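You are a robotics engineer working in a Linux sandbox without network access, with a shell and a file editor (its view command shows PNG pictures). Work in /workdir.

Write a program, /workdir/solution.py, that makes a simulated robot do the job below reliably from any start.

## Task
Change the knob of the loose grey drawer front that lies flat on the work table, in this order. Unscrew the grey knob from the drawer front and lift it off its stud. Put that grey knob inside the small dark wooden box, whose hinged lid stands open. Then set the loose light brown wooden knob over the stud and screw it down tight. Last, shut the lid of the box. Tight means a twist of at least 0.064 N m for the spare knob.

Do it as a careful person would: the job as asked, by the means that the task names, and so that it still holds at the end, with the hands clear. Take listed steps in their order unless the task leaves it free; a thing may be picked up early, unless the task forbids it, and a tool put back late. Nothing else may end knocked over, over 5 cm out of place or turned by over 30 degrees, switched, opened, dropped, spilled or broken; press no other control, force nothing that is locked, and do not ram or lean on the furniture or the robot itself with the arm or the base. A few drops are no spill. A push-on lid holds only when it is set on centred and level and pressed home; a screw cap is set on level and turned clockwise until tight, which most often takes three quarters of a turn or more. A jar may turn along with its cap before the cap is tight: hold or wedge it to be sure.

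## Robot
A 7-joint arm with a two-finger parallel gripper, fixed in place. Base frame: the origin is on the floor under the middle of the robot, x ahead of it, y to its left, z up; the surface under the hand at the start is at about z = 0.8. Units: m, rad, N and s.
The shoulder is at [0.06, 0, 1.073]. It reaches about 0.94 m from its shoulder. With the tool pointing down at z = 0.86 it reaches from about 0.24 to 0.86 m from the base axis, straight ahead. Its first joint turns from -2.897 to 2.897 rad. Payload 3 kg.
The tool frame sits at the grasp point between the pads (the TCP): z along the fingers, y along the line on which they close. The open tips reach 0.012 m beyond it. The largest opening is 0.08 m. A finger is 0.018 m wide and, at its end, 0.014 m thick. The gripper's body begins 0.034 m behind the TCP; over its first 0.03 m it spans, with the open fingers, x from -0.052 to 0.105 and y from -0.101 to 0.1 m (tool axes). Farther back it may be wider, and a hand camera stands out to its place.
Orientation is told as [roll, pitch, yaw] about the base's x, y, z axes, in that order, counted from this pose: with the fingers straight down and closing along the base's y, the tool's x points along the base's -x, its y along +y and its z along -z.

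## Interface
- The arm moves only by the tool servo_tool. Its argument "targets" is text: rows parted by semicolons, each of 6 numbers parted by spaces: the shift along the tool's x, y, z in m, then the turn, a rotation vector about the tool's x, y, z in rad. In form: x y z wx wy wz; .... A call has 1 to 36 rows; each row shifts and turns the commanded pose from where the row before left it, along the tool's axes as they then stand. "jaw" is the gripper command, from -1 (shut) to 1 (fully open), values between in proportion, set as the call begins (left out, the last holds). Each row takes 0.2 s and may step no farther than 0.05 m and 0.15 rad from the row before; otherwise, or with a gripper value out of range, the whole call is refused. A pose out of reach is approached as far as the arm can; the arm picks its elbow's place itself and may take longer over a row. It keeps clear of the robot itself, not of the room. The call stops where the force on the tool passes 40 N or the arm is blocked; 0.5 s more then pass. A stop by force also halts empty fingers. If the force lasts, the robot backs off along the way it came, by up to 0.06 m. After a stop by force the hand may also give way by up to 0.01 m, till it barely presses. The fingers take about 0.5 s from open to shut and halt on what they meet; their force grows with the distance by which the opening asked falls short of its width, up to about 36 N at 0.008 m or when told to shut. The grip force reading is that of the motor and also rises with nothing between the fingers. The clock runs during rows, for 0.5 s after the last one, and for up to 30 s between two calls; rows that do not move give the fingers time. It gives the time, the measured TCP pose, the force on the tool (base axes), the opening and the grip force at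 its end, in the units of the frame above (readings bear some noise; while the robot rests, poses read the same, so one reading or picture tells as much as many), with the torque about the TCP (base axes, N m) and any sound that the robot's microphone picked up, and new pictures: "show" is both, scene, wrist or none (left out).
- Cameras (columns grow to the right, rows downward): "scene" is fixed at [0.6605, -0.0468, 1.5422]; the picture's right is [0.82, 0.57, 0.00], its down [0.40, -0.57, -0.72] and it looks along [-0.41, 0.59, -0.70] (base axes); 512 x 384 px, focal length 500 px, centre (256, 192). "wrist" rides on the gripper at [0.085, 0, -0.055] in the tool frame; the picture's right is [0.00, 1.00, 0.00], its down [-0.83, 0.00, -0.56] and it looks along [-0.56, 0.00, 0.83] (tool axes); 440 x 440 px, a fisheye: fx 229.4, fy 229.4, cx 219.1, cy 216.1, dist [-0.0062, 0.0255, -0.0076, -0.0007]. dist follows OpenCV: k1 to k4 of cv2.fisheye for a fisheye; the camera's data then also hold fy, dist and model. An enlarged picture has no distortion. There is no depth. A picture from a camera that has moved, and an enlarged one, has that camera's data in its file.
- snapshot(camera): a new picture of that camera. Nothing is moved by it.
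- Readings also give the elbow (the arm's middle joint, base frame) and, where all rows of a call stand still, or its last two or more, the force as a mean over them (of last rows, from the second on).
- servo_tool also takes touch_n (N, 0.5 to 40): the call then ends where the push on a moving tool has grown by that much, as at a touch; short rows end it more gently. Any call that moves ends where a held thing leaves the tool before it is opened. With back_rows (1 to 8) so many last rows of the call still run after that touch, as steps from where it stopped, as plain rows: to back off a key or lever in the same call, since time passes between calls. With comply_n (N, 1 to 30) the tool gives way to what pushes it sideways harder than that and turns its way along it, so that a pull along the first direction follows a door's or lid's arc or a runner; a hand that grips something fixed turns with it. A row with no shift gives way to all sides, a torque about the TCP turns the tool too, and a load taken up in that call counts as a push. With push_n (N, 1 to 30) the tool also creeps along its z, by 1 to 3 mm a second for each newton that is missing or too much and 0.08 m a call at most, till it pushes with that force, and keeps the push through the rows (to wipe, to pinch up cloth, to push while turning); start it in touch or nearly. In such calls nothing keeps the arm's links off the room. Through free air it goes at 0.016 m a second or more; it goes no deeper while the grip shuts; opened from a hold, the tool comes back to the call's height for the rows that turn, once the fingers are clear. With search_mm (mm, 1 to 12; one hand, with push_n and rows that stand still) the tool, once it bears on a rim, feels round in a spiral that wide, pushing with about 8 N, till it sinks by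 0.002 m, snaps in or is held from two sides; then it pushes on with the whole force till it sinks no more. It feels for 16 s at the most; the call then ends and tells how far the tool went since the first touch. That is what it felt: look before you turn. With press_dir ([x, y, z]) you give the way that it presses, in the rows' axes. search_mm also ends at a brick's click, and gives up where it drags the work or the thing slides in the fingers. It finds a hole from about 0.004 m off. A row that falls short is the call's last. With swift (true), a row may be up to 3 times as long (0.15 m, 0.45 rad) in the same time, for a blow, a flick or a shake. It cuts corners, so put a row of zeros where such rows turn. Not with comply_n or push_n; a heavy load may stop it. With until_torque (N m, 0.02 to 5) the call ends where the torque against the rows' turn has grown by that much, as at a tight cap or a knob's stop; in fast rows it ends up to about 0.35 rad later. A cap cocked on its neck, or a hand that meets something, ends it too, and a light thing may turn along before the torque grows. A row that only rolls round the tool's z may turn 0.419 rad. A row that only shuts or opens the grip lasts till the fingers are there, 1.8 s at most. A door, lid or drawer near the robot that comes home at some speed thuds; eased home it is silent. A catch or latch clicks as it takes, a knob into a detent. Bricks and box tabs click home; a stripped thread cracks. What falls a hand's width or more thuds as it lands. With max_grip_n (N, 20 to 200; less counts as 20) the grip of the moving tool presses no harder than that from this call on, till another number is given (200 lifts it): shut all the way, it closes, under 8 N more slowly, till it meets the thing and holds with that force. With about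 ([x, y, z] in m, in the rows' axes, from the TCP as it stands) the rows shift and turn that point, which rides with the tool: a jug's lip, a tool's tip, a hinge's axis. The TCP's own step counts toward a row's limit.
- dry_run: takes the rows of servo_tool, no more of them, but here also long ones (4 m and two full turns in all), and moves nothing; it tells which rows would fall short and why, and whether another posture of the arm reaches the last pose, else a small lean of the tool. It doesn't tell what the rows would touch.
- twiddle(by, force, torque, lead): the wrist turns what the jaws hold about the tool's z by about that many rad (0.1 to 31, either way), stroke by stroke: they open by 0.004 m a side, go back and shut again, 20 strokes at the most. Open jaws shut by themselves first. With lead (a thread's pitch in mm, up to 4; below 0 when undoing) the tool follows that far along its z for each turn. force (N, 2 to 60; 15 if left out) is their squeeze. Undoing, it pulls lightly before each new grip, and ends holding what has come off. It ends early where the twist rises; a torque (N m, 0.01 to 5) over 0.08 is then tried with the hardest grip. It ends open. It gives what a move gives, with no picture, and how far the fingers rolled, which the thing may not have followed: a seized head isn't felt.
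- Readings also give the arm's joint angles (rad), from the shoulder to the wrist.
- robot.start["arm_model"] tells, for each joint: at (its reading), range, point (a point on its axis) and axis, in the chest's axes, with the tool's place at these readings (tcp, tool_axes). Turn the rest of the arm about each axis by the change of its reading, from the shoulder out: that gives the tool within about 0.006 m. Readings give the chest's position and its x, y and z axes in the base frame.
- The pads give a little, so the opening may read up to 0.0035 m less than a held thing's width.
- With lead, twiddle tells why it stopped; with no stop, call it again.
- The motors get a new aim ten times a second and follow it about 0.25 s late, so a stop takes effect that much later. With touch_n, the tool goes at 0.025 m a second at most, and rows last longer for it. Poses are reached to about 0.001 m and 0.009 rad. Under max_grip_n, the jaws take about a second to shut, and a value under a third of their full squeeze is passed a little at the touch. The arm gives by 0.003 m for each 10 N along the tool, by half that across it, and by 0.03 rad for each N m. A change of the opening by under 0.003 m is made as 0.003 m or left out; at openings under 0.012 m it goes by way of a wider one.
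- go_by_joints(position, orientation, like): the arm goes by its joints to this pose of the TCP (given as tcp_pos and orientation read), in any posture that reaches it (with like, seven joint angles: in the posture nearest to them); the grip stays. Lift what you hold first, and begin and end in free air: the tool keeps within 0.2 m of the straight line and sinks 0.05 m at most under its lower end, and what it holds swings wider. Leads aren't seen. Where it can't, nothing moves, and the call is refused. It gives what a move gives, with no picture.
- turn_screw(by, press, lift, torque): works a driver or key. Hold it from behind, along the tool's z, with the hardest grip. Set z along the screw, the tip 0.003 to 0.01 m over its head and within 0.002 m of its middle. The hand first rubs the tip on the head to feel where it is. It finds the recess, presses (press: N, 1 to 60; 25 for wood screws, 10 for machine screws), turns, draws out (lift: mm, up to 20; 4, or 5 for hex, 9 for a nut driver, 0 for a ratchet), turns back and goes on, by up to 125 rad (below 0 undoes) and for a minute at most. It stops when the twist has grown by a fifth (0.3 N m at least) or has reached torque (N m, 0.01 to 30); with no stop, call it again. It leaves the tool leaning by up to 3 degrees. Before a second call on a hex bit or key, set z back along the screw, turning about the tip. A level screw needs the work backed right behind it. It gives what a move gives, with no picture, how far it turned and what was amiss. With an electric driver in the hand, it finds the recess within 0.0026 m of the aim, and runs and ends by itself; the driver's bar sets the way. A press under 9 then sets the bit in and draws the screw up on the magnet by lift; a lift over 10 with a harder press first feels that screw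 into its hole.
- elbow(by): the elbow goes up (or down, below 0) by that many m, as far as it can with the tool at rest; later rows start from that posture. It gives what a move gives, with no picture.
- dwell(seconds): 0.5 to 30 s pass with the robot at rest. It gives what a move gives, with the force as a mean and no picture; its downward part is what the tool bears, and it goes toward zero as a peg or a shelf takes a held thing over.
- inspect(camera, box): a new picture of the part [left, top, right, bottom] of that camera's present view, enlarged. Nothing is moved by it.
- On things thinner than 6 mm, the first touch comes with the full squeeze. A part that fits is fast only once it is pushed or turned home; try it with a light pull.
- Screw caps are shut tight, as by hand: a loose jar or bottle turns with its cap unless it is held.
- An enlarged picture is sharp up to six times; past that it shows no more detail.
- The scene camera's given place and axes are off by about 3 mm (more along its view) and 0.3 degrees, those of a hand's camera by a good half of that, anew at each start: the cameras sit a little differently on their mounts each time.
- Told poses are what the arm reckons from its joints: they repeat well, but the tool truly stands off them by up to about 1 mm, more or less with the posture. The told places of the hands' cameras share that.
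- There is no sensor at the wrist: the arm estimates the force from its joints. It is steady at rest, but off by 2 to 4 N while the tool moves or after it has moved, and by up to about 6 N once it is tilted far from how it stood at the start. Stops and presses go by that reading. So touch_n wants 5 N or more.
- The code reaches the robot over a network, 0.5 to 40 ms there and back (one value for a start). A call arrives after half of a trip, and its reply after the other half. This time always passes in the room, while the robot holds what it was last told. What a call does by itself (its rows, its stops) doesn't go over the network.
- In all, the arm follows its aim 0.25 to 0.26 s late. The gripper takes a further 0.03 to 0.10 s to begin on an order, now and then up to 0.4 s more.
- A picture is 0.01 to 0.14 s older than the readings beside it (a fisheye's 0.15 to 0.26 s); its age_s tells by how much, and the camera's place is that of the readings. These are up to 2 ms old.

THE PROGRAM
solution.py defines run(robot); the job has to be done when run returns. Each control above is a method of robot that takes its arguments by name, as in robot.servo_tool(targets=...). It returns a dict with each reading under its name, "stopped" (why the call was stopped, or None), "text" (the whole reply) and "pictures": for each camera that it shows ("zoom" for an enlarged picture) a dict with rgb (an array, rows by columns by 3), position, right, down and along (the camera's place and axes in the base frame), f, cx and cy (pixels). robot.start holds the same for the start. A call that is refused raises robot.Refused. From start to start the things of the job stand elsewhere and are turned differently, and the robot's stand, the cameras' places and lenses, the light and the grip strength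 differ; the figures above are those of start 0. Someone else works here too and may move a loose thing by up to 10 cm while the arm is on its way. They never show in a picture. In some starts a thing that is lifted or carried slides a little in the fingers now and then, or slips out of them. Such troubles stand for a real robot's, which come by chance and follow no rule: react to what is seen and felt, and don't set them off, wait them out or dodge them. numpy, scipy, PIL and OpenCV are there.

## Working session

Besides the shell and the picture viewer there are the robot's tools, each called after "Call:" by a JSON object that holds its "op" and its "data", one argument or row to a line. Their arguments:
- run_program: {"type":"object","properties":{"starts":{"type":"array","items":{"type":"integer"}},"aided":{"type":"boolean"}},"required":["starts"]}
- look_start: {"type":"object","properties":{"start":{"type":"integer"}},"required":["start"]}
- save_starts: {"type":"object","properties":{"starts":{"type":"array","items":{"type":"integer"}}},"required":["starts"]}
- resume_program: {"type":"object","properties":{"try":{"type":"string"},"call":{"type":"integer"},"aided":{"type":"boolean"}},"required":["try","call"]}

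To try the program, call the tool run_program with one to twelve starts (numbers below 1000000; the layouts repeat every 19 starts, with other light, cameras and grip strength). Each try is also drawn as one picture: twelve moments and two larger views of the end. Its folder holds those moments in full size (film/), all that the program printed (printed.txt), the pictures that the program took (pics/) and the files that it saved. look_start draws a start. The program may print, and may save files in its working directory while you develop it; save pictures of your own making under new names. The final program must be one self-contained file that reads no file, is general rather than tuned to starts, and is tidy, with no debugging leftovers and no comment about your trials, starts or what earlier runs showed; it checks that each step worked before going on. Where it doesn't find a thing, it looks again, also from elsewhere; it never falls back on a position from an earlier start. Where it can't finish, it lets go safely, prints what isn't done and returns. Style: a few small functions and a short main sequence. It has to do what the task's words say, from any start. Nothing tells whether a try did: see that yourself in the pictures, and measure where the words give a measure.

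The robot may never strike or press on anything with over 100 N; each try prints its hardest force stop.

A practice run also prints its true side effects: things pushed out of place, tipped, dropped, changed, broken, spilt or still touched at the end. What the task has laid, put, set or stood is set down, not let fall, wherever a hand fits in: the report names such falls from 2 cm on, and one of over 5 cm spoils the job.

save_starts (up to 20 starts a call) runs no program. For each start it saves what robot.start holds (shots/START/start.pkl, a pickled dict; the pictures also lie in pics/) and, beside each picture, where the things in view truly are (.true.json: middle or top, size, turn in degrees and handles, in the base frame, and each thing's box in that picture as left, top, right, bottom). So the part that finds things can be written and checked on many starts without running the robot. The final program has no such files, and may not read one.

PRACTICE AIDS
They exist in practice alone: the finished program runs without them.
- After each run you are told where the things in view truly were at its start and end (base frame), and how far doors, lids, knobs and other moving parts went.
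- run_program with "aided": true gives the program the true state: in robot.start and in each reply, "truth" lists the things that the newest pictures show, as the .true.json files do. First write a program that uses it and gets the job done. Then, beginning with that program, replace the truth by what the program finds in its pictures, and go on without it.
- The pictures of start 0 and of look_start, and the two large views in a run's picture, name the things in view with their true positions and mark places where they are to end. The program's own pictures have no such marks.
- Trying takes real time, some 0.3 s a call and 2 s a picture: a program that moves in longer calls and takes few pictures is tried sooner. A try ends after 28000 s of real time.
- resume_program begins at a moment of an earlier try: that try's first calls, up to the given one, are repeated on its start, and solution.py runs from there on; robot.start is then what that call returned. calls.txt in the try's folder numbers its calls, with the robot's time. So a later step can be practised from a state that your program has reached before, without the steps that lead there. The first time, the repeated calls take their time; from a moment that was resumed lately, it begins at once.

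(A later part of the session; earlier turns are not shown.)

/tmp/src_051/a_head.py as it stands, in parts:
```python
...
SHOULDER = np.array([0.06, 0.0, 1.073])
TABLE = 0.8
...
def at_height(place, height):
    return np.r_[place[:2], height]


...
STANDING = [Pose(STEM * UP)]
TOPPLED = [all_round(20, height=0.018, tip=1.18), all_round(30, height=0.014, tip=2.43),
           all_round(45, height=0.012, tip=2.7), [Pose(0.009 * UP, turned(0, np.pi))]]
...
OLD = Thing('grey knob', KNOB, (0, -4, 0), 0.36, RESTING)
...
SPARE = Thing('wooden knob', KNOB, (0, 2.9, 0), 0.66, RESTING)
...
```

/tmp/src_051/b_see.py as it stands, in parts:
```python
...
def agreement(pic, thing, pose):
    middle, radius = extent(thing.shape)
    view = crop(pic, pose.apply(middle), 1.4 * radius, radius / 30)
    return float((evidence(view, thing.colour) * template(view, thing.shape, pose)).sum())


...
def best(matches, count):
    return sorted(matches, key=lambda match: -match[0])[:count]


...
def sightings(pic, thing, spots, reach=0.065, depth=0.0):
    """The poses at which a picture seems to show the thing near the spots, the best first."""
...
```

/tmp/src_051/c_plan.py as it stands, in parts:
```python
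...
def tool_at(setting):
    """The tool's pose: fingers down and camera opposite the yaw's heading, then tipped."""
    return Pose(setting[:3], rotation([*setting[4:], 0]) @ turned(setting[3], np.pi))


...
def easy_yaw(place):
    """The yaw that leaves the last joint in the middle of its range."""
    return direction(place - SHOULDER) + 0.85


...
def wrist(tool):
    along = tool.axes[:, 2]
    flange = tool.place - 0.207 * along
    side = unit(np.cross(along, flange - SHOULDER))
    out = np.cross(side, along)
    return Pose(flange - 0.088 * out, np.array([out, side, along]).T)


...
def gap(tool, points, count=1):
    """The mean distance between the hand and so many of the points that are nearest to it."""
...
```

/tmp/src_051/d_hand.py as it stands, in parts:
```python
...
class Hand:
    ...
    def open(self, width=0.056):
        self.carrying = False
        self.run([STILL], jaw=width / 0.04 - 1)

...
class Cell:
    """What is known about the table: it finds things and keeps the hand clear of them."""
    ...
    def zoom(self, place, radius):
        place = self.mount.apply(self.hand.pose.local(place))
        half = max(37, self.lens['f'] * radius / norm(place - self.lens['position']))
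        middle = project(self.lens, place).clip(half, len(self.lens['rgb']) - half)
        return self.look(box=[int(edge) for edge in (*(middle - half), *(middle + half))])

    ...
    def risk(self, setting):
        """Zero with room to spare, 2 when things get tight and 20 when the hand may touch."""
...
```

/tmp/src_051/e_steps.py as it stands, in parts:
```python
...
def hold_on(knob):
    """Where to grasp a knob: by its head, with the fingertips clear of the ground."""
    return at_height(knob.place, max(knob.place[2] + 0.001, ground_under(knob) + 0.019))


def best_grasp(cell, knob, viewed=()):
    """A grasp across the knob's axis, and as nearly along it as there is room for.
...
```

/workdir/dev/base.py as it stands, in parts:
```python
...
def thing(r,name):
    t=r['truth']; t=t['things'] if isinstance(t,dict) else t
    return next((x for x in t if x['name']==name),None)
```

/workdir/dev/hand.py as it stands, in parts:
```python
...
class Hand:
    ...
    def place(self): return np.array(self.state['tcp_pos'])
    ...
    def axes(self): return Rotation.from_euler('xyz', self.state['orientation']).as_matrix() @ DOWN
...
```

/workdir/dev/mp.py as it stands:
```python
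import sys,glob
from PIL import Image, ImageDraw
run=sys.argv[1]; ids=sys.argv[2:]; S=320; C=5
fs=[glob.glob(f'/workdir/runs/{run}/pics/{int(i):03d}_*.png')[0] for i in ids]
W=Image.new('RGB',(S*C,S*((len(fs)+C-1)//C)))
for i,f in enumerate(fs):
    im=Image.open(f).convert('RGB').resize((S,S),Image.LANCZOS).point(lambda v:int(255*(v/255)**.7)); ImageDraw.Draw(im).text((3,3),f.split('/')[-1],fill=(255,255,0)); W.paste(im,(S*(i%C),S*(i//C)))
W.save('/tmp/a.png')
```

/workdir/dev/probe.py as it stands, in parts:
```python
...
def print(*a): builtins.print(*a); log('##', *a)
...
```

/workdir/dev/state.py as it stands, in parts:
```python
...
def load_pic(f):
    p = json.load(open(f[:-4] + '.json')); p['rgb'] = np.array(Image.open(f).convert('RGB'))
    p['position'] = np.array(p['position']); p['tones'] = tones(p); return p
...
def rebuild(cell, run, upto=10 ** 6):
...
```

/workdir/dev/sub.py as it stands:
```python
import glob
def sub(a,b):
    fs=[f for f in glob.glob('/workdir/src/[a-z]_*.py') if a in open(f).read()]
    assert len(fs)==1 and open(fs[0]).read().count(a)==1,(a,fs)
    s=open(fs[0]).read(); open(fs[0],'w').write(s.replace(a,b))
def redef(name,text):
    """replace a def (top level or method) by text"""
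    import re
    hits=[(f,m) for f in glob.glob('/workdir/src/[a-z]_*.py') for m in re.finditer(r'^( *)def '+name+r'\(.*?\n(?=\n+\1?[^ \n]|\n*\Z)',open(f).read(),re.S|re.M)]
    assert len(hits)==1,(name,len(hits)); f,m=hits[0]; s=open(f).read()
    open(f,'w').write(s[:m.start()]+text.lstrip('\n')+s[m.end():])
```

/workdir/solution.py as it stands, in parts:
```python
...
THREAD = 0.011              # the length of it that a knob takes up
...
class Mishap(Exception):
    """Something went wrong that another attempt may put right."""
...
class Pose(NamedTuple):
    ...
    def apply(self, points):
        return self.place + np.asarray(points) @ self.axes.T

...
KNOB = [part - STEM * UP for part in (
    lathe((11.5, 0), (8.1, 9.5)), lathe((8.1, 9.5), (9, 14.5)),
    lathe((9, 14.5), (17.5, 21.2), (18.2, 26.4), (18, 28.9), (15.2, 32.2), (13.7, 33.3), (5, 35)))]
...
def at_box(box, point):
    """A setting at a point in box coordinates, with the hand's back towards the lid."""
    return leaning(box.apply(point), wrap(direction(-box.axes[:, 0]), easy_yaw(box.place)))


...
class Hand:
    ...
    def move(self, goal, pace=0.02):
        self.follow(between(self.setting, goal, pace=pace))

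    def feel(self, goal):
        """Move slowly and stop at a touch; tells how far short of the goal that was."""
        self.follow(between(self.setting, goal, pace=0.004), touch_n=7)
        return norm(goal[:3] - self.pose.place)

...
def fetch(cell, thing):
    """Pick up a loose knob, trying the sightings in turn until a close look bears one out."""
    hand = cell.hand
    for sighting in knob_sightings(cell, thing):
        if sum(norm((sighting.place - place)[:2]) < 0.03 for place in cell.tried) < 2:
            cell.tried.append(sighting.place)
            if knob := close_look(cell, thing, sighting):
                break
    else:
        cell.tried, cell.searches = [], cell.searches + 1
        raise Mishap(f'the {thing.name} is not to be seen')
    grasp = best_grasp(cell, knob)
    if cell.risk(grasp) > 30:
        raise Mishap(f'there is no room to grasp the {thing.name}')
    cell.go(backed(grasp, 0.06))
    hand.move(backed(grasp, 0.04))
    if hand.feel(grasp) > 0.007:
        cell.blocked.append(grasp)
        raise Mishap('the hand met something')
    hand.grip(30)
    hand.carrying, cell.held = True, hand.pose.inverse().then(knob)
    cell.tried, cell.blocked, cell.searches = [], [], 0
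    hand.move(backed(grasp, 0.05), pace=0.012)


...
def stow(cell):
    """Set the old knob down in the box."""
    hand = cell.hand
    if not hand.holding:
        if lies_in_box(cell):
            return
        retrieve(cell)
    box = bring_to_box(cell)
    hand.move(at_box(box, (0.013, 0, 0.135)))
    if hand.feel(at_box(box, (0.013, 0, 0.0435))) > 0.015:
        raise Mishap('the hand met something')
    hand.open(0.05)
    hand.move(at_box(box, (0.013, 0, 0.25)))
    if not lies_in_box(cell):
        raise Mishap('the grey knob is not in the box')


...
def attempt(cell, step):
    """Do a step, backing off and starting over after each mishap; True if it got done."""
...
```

View /tmp/b.png

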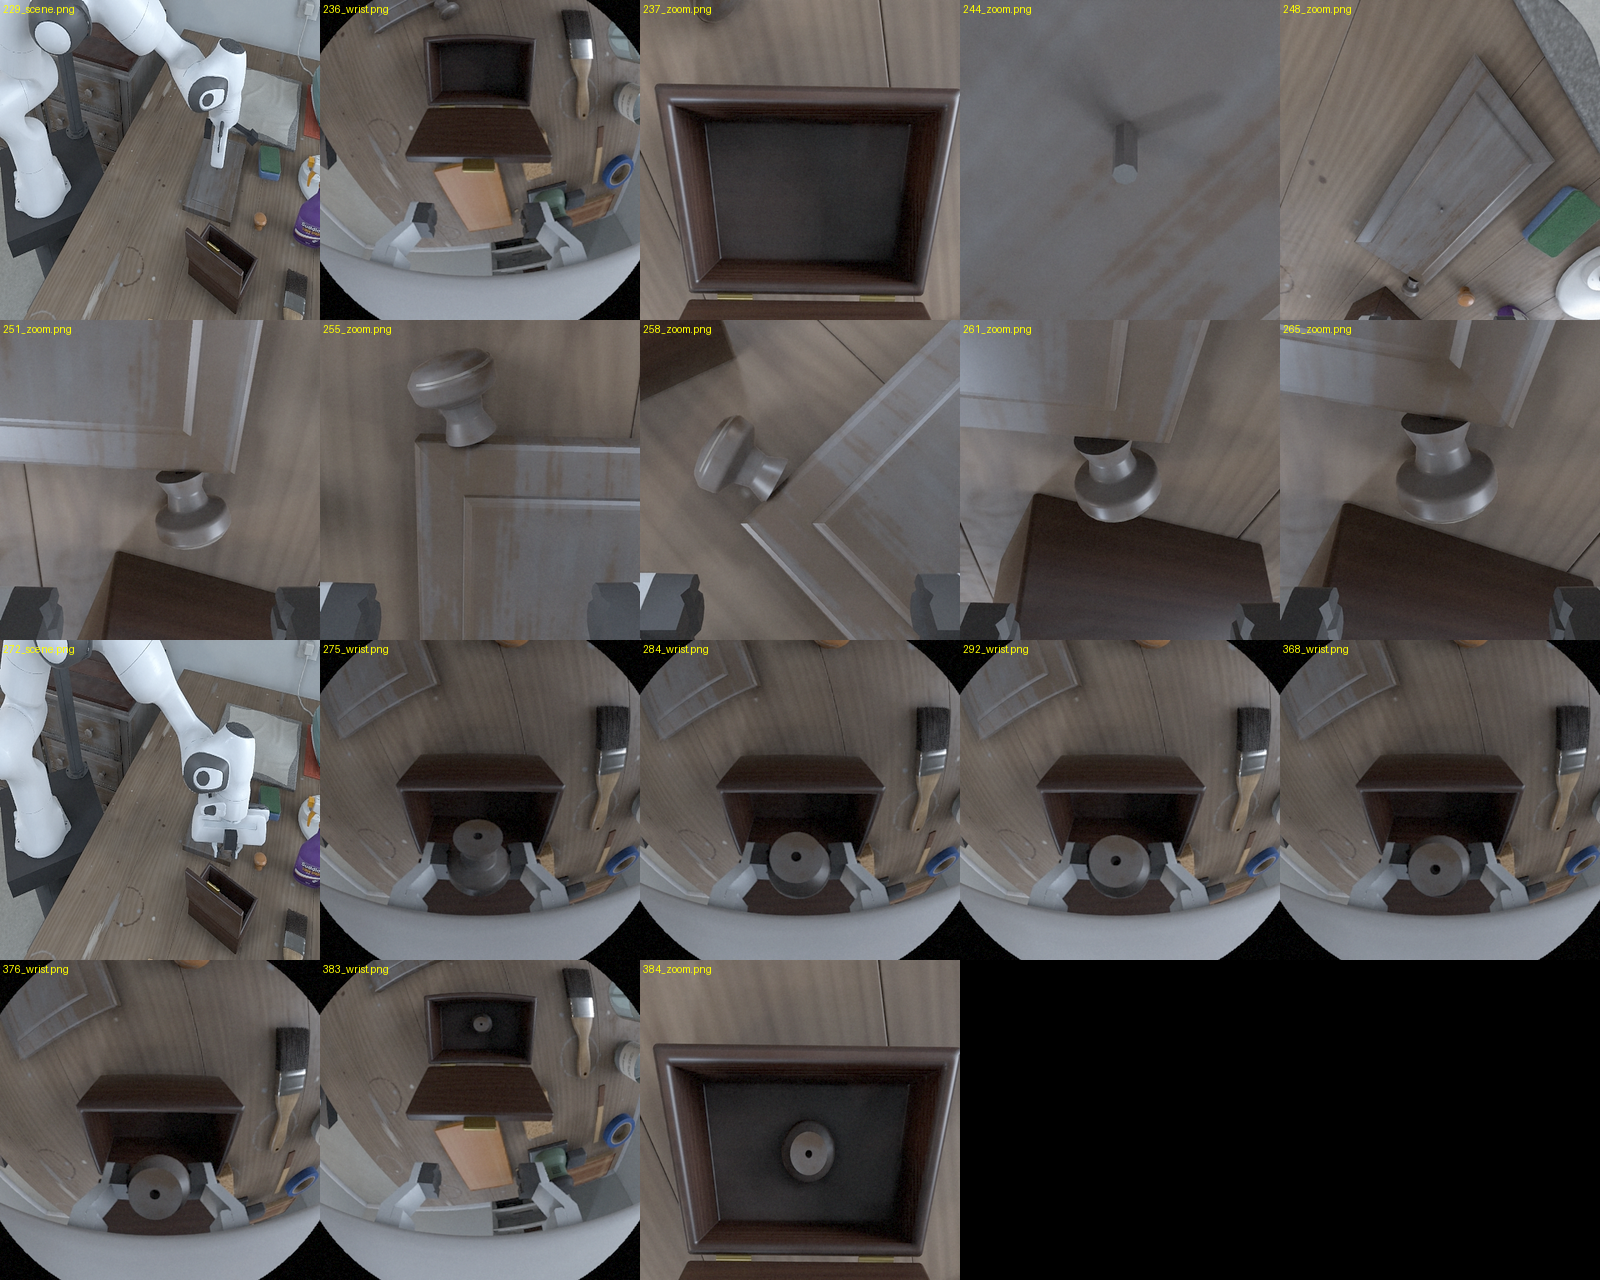

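View /tmp/a.png

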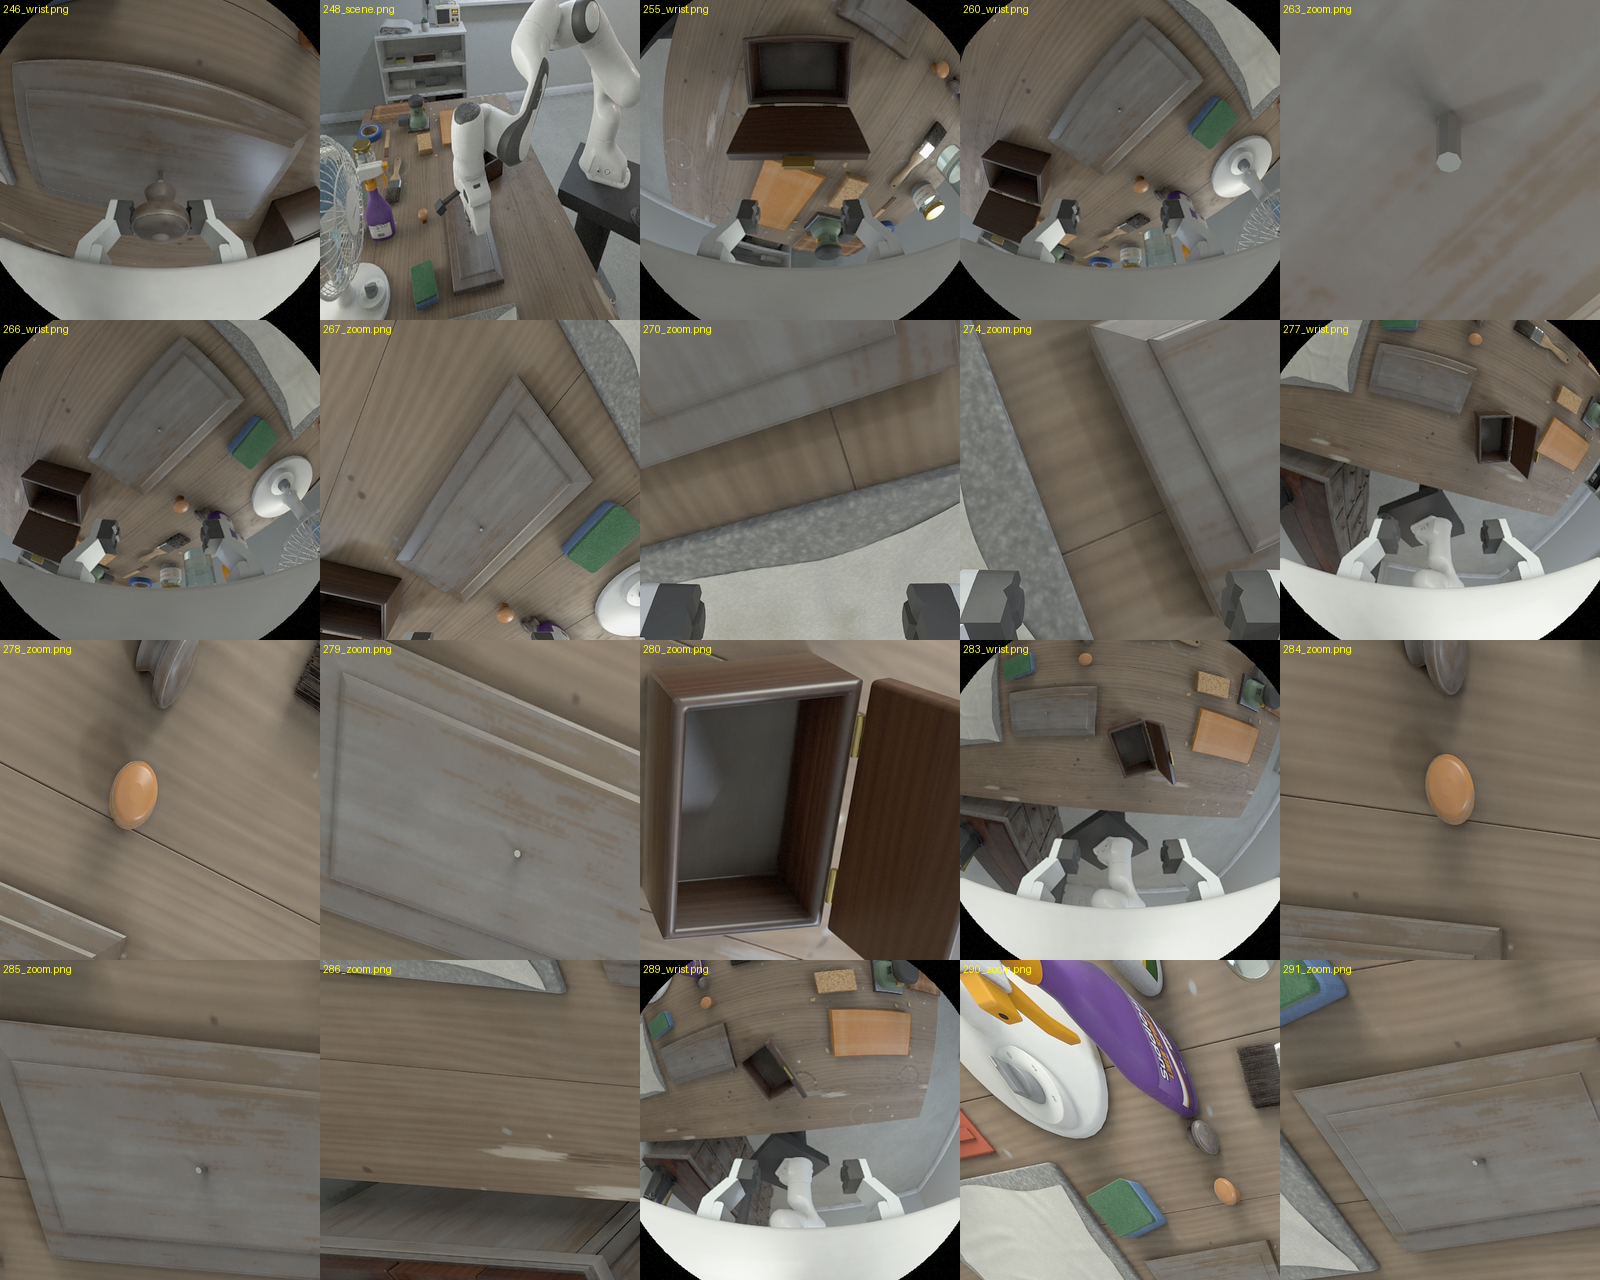

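```bash
cd /workdir && cat dev/resume.py | head -80; echo ------; cat dev/state.py | head -60; echo -----; cat dev/build.sh; echo ----; cat dev/o34.py; echo ----; cat dev/base.py
```

```text
def run(robot):
    global CELL
    start = dict(robot.start, pictures={'wrist': robot.snapshot(camera='wrist')['pictures']['wrist']})
    px = Proxy(robot); px.start = start
    cell = CELL = Cell(px); rebuild(cell, RUN)
    try: exec(SCRIPT, globals(), dict(cell=cell, hand=cell.hand, robot=robot))
    except Exception: log(traceback.format_exc()); raise
def set_aside(cell, _f=set_aside):
    log('   held tilt', np.degrees(tilt_of(cell.hand.pose.then(cell.held).axes[:, 2]))); _f(cell)
    cell.look(); t = TR.get('spare knob'); log('   aside ->', t and (t['centre'], t.get('tilt')))
def hopen(hand, *a, _f=Hand.open):
    if hand.holding and CELL.held is not None: log('   release tilt', round(np.degrees(tilt_of(hand.pose.then(CELL.held).axes[:, 2]))))
    _f(hand, *a)
Hand.open = hopen
------


import glob, json
from PIL import Image
def load_pic(f):
    p = json.load(open(f[:-4] + '.json')); p['rgb'] = np.array(Image.open(f).convert('RGB'))
    p['position'] = np.array(p['position']); p['tones'] = tones(p); return p
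def tool_of(p):
    M = np.array([[0, 1, 0], [-.83, 0, -.56], [-.56, 0, .83]]); M /= norm(M, axis=1)[:, None]
    axes = camera_axes(p).T @ M
    return Pose(p['position'] - axes @ np.array([.085, 0, -.055]), axes)
def rebuild(cell, run, upto=10 ** 6):
    fs = sorted(glob.glob(f"/workdir/runs/{run}/pics/*.png"), key=lambda f: (int(f.split("/")[-1].split("_")[0]), f)); scene = load_pic(fs[2])
    pics = [p for p in map(load_pic, [f for f in fs[3:14] if 'wrist' in f]) if p['position'][2] > 1.22 and int(p['position'][2] < 1.4)][-8:]
    for i, p in enumerate(pics):
        t = tool_of(p).place; p['station'] = leaning(t, direction(t - SHOULDER) + np.pi, -.4 * (i > 3))
    c = np.array([.4, .4, 0]); cell.survey = pics
    for th in FRONT, BOX: cell.known[th.name] = [q for p in (scene, load_pic(fs[1])) for q in sightings(p, th, ground(c, .9))][0]
    front, box = cell.known[FRONT.name].place, cell.known[BOX.name].place
    cell.clutter = clutter([scene, *pics], (front + box) / 2)
    cell.front_yaw = direction(cell.find(FRONT, [(pics[1], ground(front, 0.21))]).axes[:, 0]); cell.find(BOX, [(pics[2], ground(box, 0.21))])
    cell.find(SPARE, [(pic, ground(front, 0.45)) for pic in pics[1:]])
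-----
#!/bin/bash
cd /workdir; cat src/[a-z]_*.py > solution.py
for f in "$@"; do cat dev/$f.py >> solution.py; done
python3 -c "import ast;ast.parse(open('solution.py').read())"; wc -l solution.py
----
import sys,pickle,re,glob
src=''.join(open(f).read() for f in sorted(glob.glob('/workdir/src/[a-z]_*.py'))); exec(src)
out=[]
for d in sorted(glob.glob('/workdir/runs/03[036]_*')):
    L=open(d+'/log.txt').read()
    if '===== shut_lid' not in L: continue
    k=re.findall(r'pic (p\d+) zoom',L.split('===== shut_lid')[0])[-1]
    p=pickle.load(open(f'{d}/{k}.pkl','rb')); p['tones']=tones(p); p['position']=np.array(p['position'])-Rotation.from_euler('xyz',p['ori']).as_matrix()@turned(0,np.pi)@p['bias']
    foot=at_height(p['known']['drawer front'][0],PANEL+.005)
    kb=locate(p,SPARE._replace(stances=RESTING[:1]),foot,reach=.016,depth=.013)
    out.append(round(1000*(kb.place[2]-PANEL-STEM),1))
print(sorted(out))
----
import numpy as np, cv2, pickle
from scipy.spatial.transform import Rotation as Rot
DOWN = np.diag([-1.0, 1.0, -1.0])
def axes_of(r): return Rot.from_euler('xyz', r['orientation']).as_matrix() @ DOWN
def ori(yaw, pitch=0, roll=0):
    return Rot.from_euler('z', yaw).as_matrix() @ Rot.from_euler('y', pitch).as_matrix() @ Rot.from_euler('x', roll).as_matrix() @ DOWN
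def brief(r):
    return ' | '.join(l for l in r['text'].split('\n') if not l.startswith(('chest','elbow','truth')))
class Arm:
    def __init__(s, robot):
        s.robot=robot; s.r=robot.start; s.n=0
    @property
    def p(s): return np.array(s.r['tcp_pos'])
    @property
    def R(s): return axes_of(s.r)
    def call(s, name, **k):
        r=getattr(s.robot,name)(**k)
        if 'tcp_pos' in r: s.r=r
        print(name,{a:b for a,b in k.items() if a!='targets'},'->',brief(r)[:900])
        return r
    def rows(s,p,R,step=0.04,turn=0.12):
        p0,R0=s.p,s.R
        w=Rot.from_matrix(R0.T@R).as_rotvec()
        n=int(max(1,np.ceil(np.linalg.norm(p-p0)/step),np.ceil(np.linalg.norm(w)/turn)))
        out=[]
        for i in range(n):
            Ri=R0@Rot.from_rotvec(w*i/n).as_matrix()
            out.append(np.r_[Ri.T@(p-p0)/n,w/n])
        return out
    def go(s,p,R=None,step=0.04,turn=0.12,**k):
        R=s.R if R is None else R
        rows=s.rows(np.array(p,float),R,step,turn)
        for i in range(0,len(rows),36):
            r=s.servo(rows[i:i+36],**k)
        return r
    def servo(s,rows,**k):
        return s.call('servo_tool',targets='; '.join(' '.join('%.5f'%v for v in r) for r in rows),**k)
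    def save(s,name,pic):
        pickle.dump(pic,open(name+'.pkl','wb'))
    def snap(s,name,cam='wrist'):
        r=s.robot.snapshot(camera=cam); s.save(name,r['pictures'][cam]); return r
    def zoom(s,name,pic,cam,P,half):
        u,v=project(pic,np.array(P))
        h,w=pic['rgb'].shape[:2]
        box=[int(max(0,u-half)),int(max(0,v-half)),int(min(w,u+half)),int(min(h,v+half))]
        r=s.robot.inspect(camera=cam,box=box); z=r['pictures']['zoom']; s.save(name,z)
        print('zoom',name,box,{a:(b if a!='rgb' else b.shape) for a,b in z.items()})
        return z
def project(pic,P):
    d=(np.asarray(P,float)-pic['position'])@np.array([pic['right'],pic['down'],pic['along']]).T
    if pic.get('model')=='fisheye':
        r=np.hypot(d[...,0],d[...,1])+1e-12; t=np.arctan2(r,d[...,2]); k=pic['dist']
        s=t*(1+k[0]*t**2+k[1]*t**4+k[2]*t**6+k[3]*t**8)/r
    else: s=1/d[...,2]
    return np.stack([pic['cx']+pic['f']*s*d[...,0],pic['cy']+pic.get('fy',pic['f'])*s*d[...,1]],-1)
def thing(r,name):
    t=r['truth']; t=t['things'] if isinstance(t,dict) else t
    return next((x for x in t if x['name']==name),None)
```

```bash
cd /workdir && cat > dev/o35.py <<'EOF'
import sys,glob,json,time
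src=''.join(open(f).read() for f in sorted(glob.glob('/workdir/src/[a-z]_*.py'))); exec(src); exec(open('/workdir/dev/state.py').read())
run='051_start802'
class R:
    start=dict(pictures={'wrist':load_pic(f'/workdir/runs/{run}/pics/000_wrist.png')},tcp_pos=[.2,.4,1.1],orientation=[0,0,0]); start['joint angles']=[0]*7
cell=Cell(R); cell.views=lambda c:iter(()); rebuild(cell,run)
print({k:v.place.round(3) for k,v in cell.known.items()})
true=np.array([.553,.749,.815])
for f in sorted(glob.glob(f'/workdir/runs/{run}/pics/*zoom.png'))[:45]:
    n=int(f.split('/')[-1][:3])
    if n<276: continue
    p=load_pic(f); c=p['position']+np.array(p['along'])*(0.815-p['position'][2])/p['along'][2]
    if norm(c-true)<.08:
        ks=[k for st in (STANDING,*TOPPLED) for k in sightings(p,OLD._replace(stances=st),[at_height(c,TABLE)],reach=.025)]
        ks=best([(agreement(p,OLD,k),k) for k in ks],2)
        print(n,c.round(3),[(round(s,2),round(agreement(p,SPARE,k),2),k.place.round(3),k.axes[:,2].round(2)) for s,k in ks])
        for s,k in ks[:1]:
            g=best_grasp(cell,k); t=tool_at(g)
            print('    grasp',g.round(2),'risk',round(cell.risk(g),1),'gap',round(gap(t,cell.clutter,4),3))
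import pickle; pickle.dump((cell.clutter,{k:tuple(v) for k,v in cell.known.items()}),open('/tmp/c802.pkl','wb'))
C=cell.clutter
for z in .84,.885,.93,.975,1.02:
    q=C[(abs(C[:,2]-z)<.005)&(norm(C[:,:2]-true[:2],axis=1)<.2)]; print(z,len(q),np.sort(norm(q[:,:2]-true[:2],axis=1))[:3].round(3))
EOF
python3 dev/o35.py
```

```text
{'drawer front': array([0.324, 0.655, 0.8  ]), 'box': array([0.445, 0.41 , 0.8  ]), 'wooden knob': array([0.517, 0.696, 0.812])}
0.84 80 [0.032 0.036 0.039]
0.885 43 [0.032 0.036 0.039]
0.93 34 [0.036 0.045 0.046]
0.975 27 [0.025 0.025 0.027]
1.02 47 [0.015 0.018 0.025]
```

```bash
cd /workdir && python3 dev/mp.py 051_start802 296 297 298 299 302 303 304 305 308 309 310 311 314 315 316 317 320 321 322 324
```

```text
(no output)
```

View /tmp/a.png

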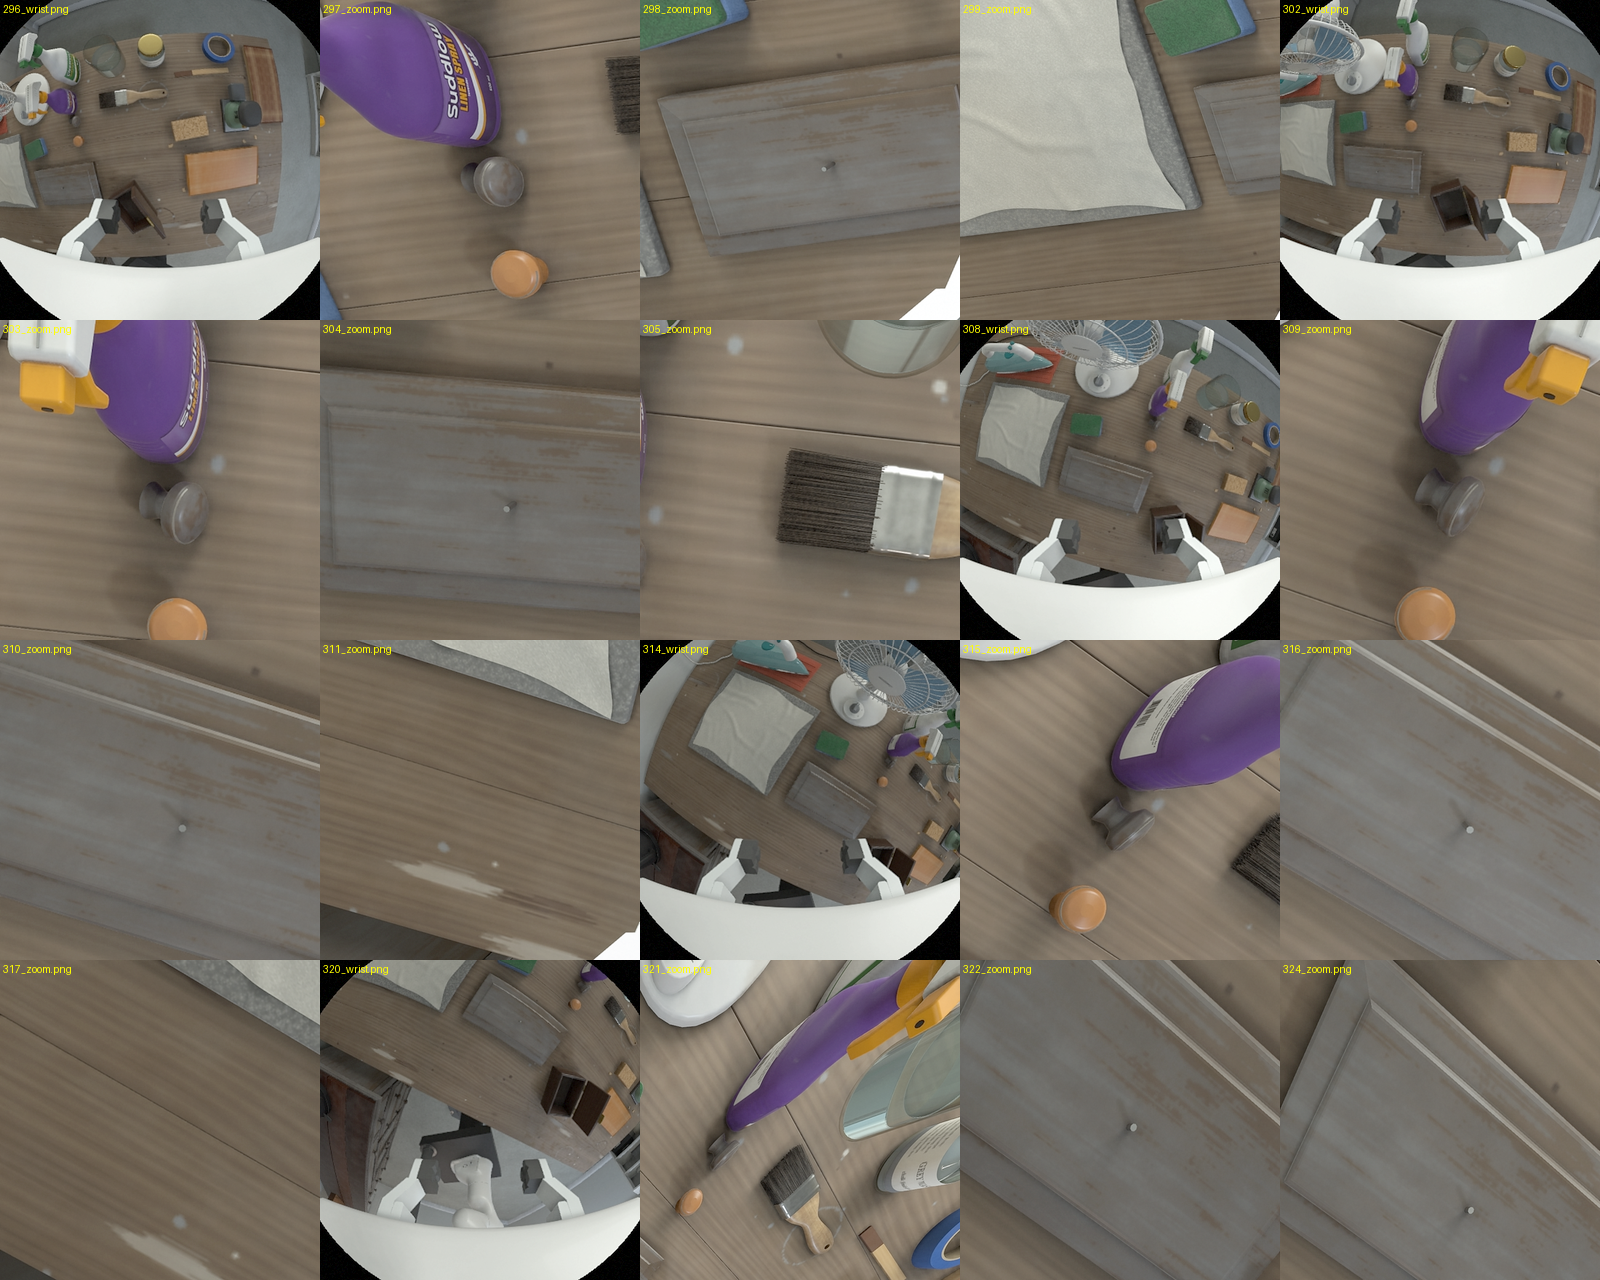

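```bash
cd /workdir && cat > dev/o35.py <<'EOF'
import sys,glob,json,time
src=''.join(open(f).read() for f in sorted(glob.glob('/workdir/src/[a-z]_*.py'))); exec(src); exec(open('/workdir/dev/state.py').read())
run='051_start802'
class R:
    start=dict(pictures={'wrist':load_pic(f'/workdir/runs/{run}/pics/000_wrist.png')},tcp_pos=[.2,.4,1.1],orientation=[0,0,0]); start['joint angles']=[0]*7
cell=Cell(R); cell.views=lambda c:iter(()); rebuild(cell,run)
print({k:v.place.round(3) for k,v in cell.known.items()})
true=np.array([.553,.749,.815])
for n in 297,303,309,315:
    p=load_pic(f'/workdir/runs/{run}/pics/{n}_zoom.png')
    ks=[k for st in (STANDING,*TOPPLED) for k in sightings(p,OLD._replace(stances=st),[at_height(true,TABLE)],reach=.025)]
    ks=best([(agreement(p,OLD,k),k) for k in ks],2)
    print(n,[(round(s,2),round(agreement(p,SPARE,k),2),k.place.round(3),k.axes[:,2].round(2)) for s,k in ks])
    for s,k in ks[:1]:
        g=best_grasp(cell,k); t=tool_at(g)
        print('    grasp',g.round(2),'risk',round(cell.risk(g),1),'gap',round(gap(t,cell.clutter,4),3),'reach',norm(wrist(t).place-SHOULDER).round(3), 'axis',(k.axes[:,2]@t.axes).round(2))
# any attitude at all
P=hold_on(k); res=[]
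for turn in np.linspace(-2.6,2.6,53):
  for a in np.linspace(-.9,.9,13):
    for b in np.linspace(-.9,.9,13):
        if np.hypot(a,b)>.95: continue
        s=np.r_[P,easy_yaw(P)+turn,a,b]; res.append((cell.risk(s),s))
res.sort(key=lambda r:r[0])
for r,s in res[:8]:
    t=tool_at(s); print(round(r,1),s.round(2),'gap',round(gap(t,cell.clutter,4),3),'reach',norm(wrist(t).place-SHOULDER).round(3),'axis',(k.axes[:,2]@t.axes).round(2),'z',t.axes[:,2].round(2),'y',t.axes[:,1].round(2))
EOF
python3 dev/o35.py
```

```text
{'drawer front': array([0.324, 0.655, 0.8  ]), 'box': array([0.445, 0.41 , 0.8  ]), 'wooden knob': array([0.517, 0.696, 0.812])}
297 [(0.68, 0.19, array([0.561, 0.741, 0.818]), array([ 0.46, -0.8 ,  0.38])), (0.58, 0.11, array([0.558, 0.747, 0.809]), array([ 0.,  0., -1.]))]
    grasp [ 0.56  0.74  0.82  3.43  0.2  -0.67] risk 103.1 gap 0.002 reach 0.73 axis [ 0.41  0.9  -0.15]
303 [(0.58, 0.13, array([0.56 , 0.743, 0.818]), array([ 0.46, -0.8 ,  0.38])), (0.53, 0.08, array([0.56 , 0.744, 0.814]), array([ 0.36, -0.55, -0.76]))]
    grasp [ 0.56  0.74  0.82  4.33  0.56 -0.23] risk 96.2 gap -0.015 reach 0.72 axis [-0.26  0.73 -0.64]
309 [(0.54, 0.11, array([0.559, 0.743, 0.818]), array([ 0.47, -0.8 ,  0.38])), (0.42, 0.1, array([0.559, 0.743, 0.818]), array([ 0.63, -0.68,  0.38]))]
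    grasp [ 0.56  0.74  0.82  3.43  0.2  -0.67] risk 98.0 gap 0.001 reach 0.73 axis [ 0.41  0.9  -0.15]
315 [(0.56, 0.17, array([0.559, 0.743, 0.818]), array([ 0.45, -0.81,  0.38])), (0.38, 0.08, array([0.555, 0.743, 0.818]), array([ 0.18, -0.91,  0.38]))]
    grasp [ 0.56  0.74  0.82  3.43  0.2  -0.67] risk 95.4 gap 0.001 reach 0.73 axis [ 0.4   0.9  -0.16]
40.1 [ 0.56  0.74  0.82  3.43  0.45 -0.3 ] gap 0.008 reach 0.723 axis [ 0.4   0.74 -0.54] z [ 0.29  0.43 -0.86] y [ 0.33 -0.88 -0.33]
42.2 [ 0.56  0.74  0.82  3.53  0.45 -0.3 ] gap 0.01 reach 0.723 axis [ 0.33  0.77 -0.54] z [ 0.29  0.43 -0.86] y [ 0.42 -0.86 -0.29]
44.6 [ 0.56  0.74  0.82  3.43  0.3  -0.6 ] gap 0.006 reach 0.723 axis [ 0.43  0.86 -0.27] z [ 0.56  0.28 -0.78] y [ 0.32 -0.94 -0.11]
48.2 [ 0.56  0.74  0.82  0.23  0.45 -0.3 ] gap 0.005 reach 0.723 axis [-0.45 -0.71 -0.54] z [ 0.29  0.43 -0.86] y [-0.28  0.89  0.35]
52.2 [ 0.56  0.74  0.82  0.33  0.45 -0.3 ] gap 0.01 reach 0.723 axis [-0.37 -0.75 -0.54] z [ 0.29  0.43 -0.86] y [-0.37  0.87  0.31]
53.8 [ 0.56  0.74  0.82  1.63  0.45 -0.3 ] gap 0.012 reach 0.723 axis [ 0.63 -0.56 -0.54] z [ 0.29  0.43 -0.86] y [-0.95  0.01 -0.31]
54.7 [ 0.56  0.74  0.82  3.33  0.45 -0.3 ] gap 0.001 reach 0.723 axis [ 0.48  0.69 -0.54] z [ 0.29  0.43 -0.86] y [ 0.24 -0.9  -0.37]
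56.2 [ 0.56  0.74  0.82  1.53  0.45 -0.3 ] gap 0.011 reach 0.723 axis [ 0.57 -0.62 -0.54] z [ 0.29  0.43 -0.86] y [-0.96  0.1  -0.27]
```

```bash
cd /workdir && python3 - <<'EOF'
import sys; sys.path.insert(0,'/workdir/dev')
from sub import *
sub("""    hand.move(at_box(box, (0.013, 0, 0.135)))
    if hand.feel(at_box(box, (0.013, 0, 0.0435))) > 0.015:
        raise Mishap('the hand met something')
    hand.open(0.05)
    hand.move(at_box(box, (0.013, 0, 0.25)))
""","""    overhang = cell.held.apply(np.vstack(KNOB))[:, 0].max()     # towards the box's front wall
    ahead = np.clip(0.0315 - overhang, 0.005, 0.013)
    hand.move(at_box(box, (ahead, 0, 0.135)))
    if hand.feel(at_box(box, (ahead, 0, 0.0435))) > 0.015:
        raise Mishap('the hand met something')
    hand.open(0.05)
    hand.move(at_box(box, (ahead, 0, 0.25)))
""")
sub("""        cell.tried, cell.searches = [], cell.searches + 1
        raise Mishap(f'the {thing.name} is not to be seen')
""","""        cell.tried, cell.searches = [], cell.searches + 1
        raise Mishap(f'the {thing.name} is not to be found where the hand can get at it')
""")
EOF
cat dev/meas.py | head -70; ls dev/*.py | xargs grep -l "class Proxy"; ls runs | tail -8; tail -30 runs/050_start710/solution.py
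```

```text
import sys; sys.path.insert(0,'dev')
from base import *
def ray(pic,u,v):
    d=np.array([pic['right'],pic['down'],pic['along']]).T@[(u-pic['cx'])/pic['f'],(v-pic['cy'])/pic['f'],1]
    return pic['position'],d/np.linalg.norm(d)
def tri(rs):
    A=sum(np.eye(3)-np.outer(d,d) for o,d in rs); b=sum((np.eye(3)-np.outer(d,d))@o for o,d in rs)
    return np.linalg.solve(A,b)
L=lambda f: pickle.load(open(f,'rb'))
if __name__=='__main__':
    a=L('runs/008_start0/b1z.pkl'); b=L('runs/008_start0/b2z.pkl')
    n=np.array([0.82,-0.574,0]); up=np.array([0,0,1.]); H=np.array([0.476,0.421,0.875]); t=np.radians(100); ax=np.cross(up,n)
    M=np.array([np.cos(t)*n+np.sin(t)*up,-np.sin(t)*n+np.cos(t)*up,ax])
    k=1.1
    for p,q in [((126,243),(102,520-400)),((310,243),(354,520-400)),((218,243),(228,120))]:
        P=tri([ray(a,p[0]*k,p[1]*k),ray(b,q[0]*k,q[1]*k)]); print(P,M@(P-H))
    for name,pic,px in [('tab root',a,(218,177)),('lid in edge',a,(218,157)),('lid out edge',a,(100,199))]:
        o,d=ray(pic,px[0]*k,px[1]*k)
        print(name,[np.round(M@(o+d*((v-M[1]@(o-H))/(M[1]@d))-H),4) for v in (0.001,0.004,0.013)])
dev/probe.py
051_start802
051_start803
051_start804
051_start805
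051_start806
051_start807
051_start808
051_start809
        t = tool_of(p).place; p['station'] = leaning(t, direction(t - SHOULDER) + np.pi, -.4 * (i > 3))
    c = np.array([.4, .4, 0]); cell.survey = pics
    for th in FRONT, BOX: cell.known[th.name] = [q for p in (scene, load_pic(fs[1])) for q in sightings(p, th, ground(c, .9))][0]
    front, box = cell.known[FRONT.name].place, cell.known[BOX.name].place
    cell.clutter = clutter([scene, *pics], (front + box) / 2)
    cell.front_yaw = direction(cell.find(FRONT, [(pics[1], ground(front, 0.21))]).axes[:, 0]); cell.find(BOX, [(pics[2], ground(box, 0.21))])
    cell.find(SPARE, [(pic, ground(front, 0.45)) for pic in pics[1:]])


def run(robot):
    global CELL
    start = dict(robot.start, pictures={'wrist': robot.snapshot(camera='wrist')['pictures']['wrist']})
    px = Proxy(robot); px.start = start
    cell = CELL = Cell(px); rebuild(cell, RUN)
    try: exec(SCRIPT, globals(), dict(cell=cell, hand=cell.hand, robot=robot))
    except Exception: log(traceback.format_exc()); raise
def set_aside(cell, _f=set_aside):
    log('   held tilt', np.degrees(tilt_of(cell.hand.pose.then(cell.held).axes[:, 2]))); _f(cell)
    cell.look(); t = TR.get('spare knob'); log('   aside ->', t and (t['centre'], t.get('tilt')))
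def hopen(hand, *a, _f=Hand.open):
    if hand.holding and CELL.held is not None: log('   release tilt', round(np.degrees(tilt_of(hand.pose.then(CELL.held).axes[:, 2]))))
    _f(hand, *a)
Hand.open = hopen
RUN='049_start710'
SCRIPT='''
cell.gap = THREAD
hand.back_off()
attempt(cell, stow)
attempt(cell, calibrate)
'''
```

```bash
cd /workdir && dev/build.sh probe state resume && cat >> solution.py <<'EOF'
RUN='051_start809'
SCRIPT='''
cell.gap = THREAD
fetch(cell, OLD)
log('held', cell.held.place.round(4), cell.held.axes[:, 2].round(2), 'overhang', cell.held.apply(np.vstack(KNOB))[:, 0].max())
attempt(cell, stow)
'''
EOF
```

```text
1316 solution.py
```

Call:
{"op": "resume_program", "data": {
  "try": "051_start809",
  "call": 206,
  "aided": true
}}

```text
start 809: the program ran to its end; ended at 476 s after 35 calls; force stops 0; side effects: none; picture: runs/052_start809/film.png
truly, at the start (base frame, m): spare drawer front middle [0.286, 0.548, 0.82], turned 135.0 degrees; wooden knob middle [0.286, 0.548, 0.845], turned 135.0 degrees; keepsake box middle [0.54, 0.412, 0.837], turned -152.0 degrees; keepsake box lid middle [0.571, 0.354, 0.925], turned to 100.0 degrees (shut 0.0, open 100.0)
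truly, at the end (base frame, m): spare drawer front middle [0.285, 0.55, 0.82], turned 136.0 degrees; wooden knob middle [0.533, 0.435, 0.824], turned 43.0 degrees; keepsake box middle [0.54, 0.412, 0.837], turned -151.0 degrees; keepsake box lid middle [0.571, 0.354, 0.925], turned to 100.0 degrees (shut 0.0, open 100.0); sanding block middle [0.728, 0.318, 0.815], turned 140.0 degrees; paint brush middle [0.697, 0.527, 0.808], turned 133.0 degrees; linen spray bottle trigger middle [0.53, 0.671, 0.98], turned to -0.0 degrees (shut 0.0, open 20.0); spare knob middle [0.474, 0.587, 0.817], turned 45.0 degrees; pine offcut middle [0.697, 0.131, 0.809], turned 135.0 degrees; lid middle [0.842, 0.558, 0.899], turned -45.0 degrees; palm sander middle [0.882, 0.238, 0.865], turned -45.0 degrees; linen spray bottle middle [0.552, 0.693, 0.912], turned 45.0 degrees; paint jar middle [0.842, 0.558, 0.851], turned -45.0 degrees; rinsing jar middle [0.746, 0.654, 0.867], turned 45.0 degrees; stirring stick middle [0.909, 0.399, 0.802], turned 138.0 degrees
truly, parts that move: keepsake box lid turns from 0 (shut) to 100 (open) degrees: 100 at the start, 100 to 100 on the way, 100 at the end; linen spray bottle trigger turns from 0 (shut) to 20 (open) degrees: -0 at the start, -0 to -0 on the way, -0 at the end; surface cleaner bottle trigger turns from 0 (shut) to 20 (open) degrees: -0 at the start, -0 to -0 on the way, -0 at the end; desk fan speed dial turns from 0 (shut) to 120 (open) degrees: 0 at the start, 0 to 0 on the way, 0 at the end; desk fan vanes turns from 0 (shut) to 180 (open) degrees: 0 at the start, 0 to 0 on the way, 0 at the end
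```

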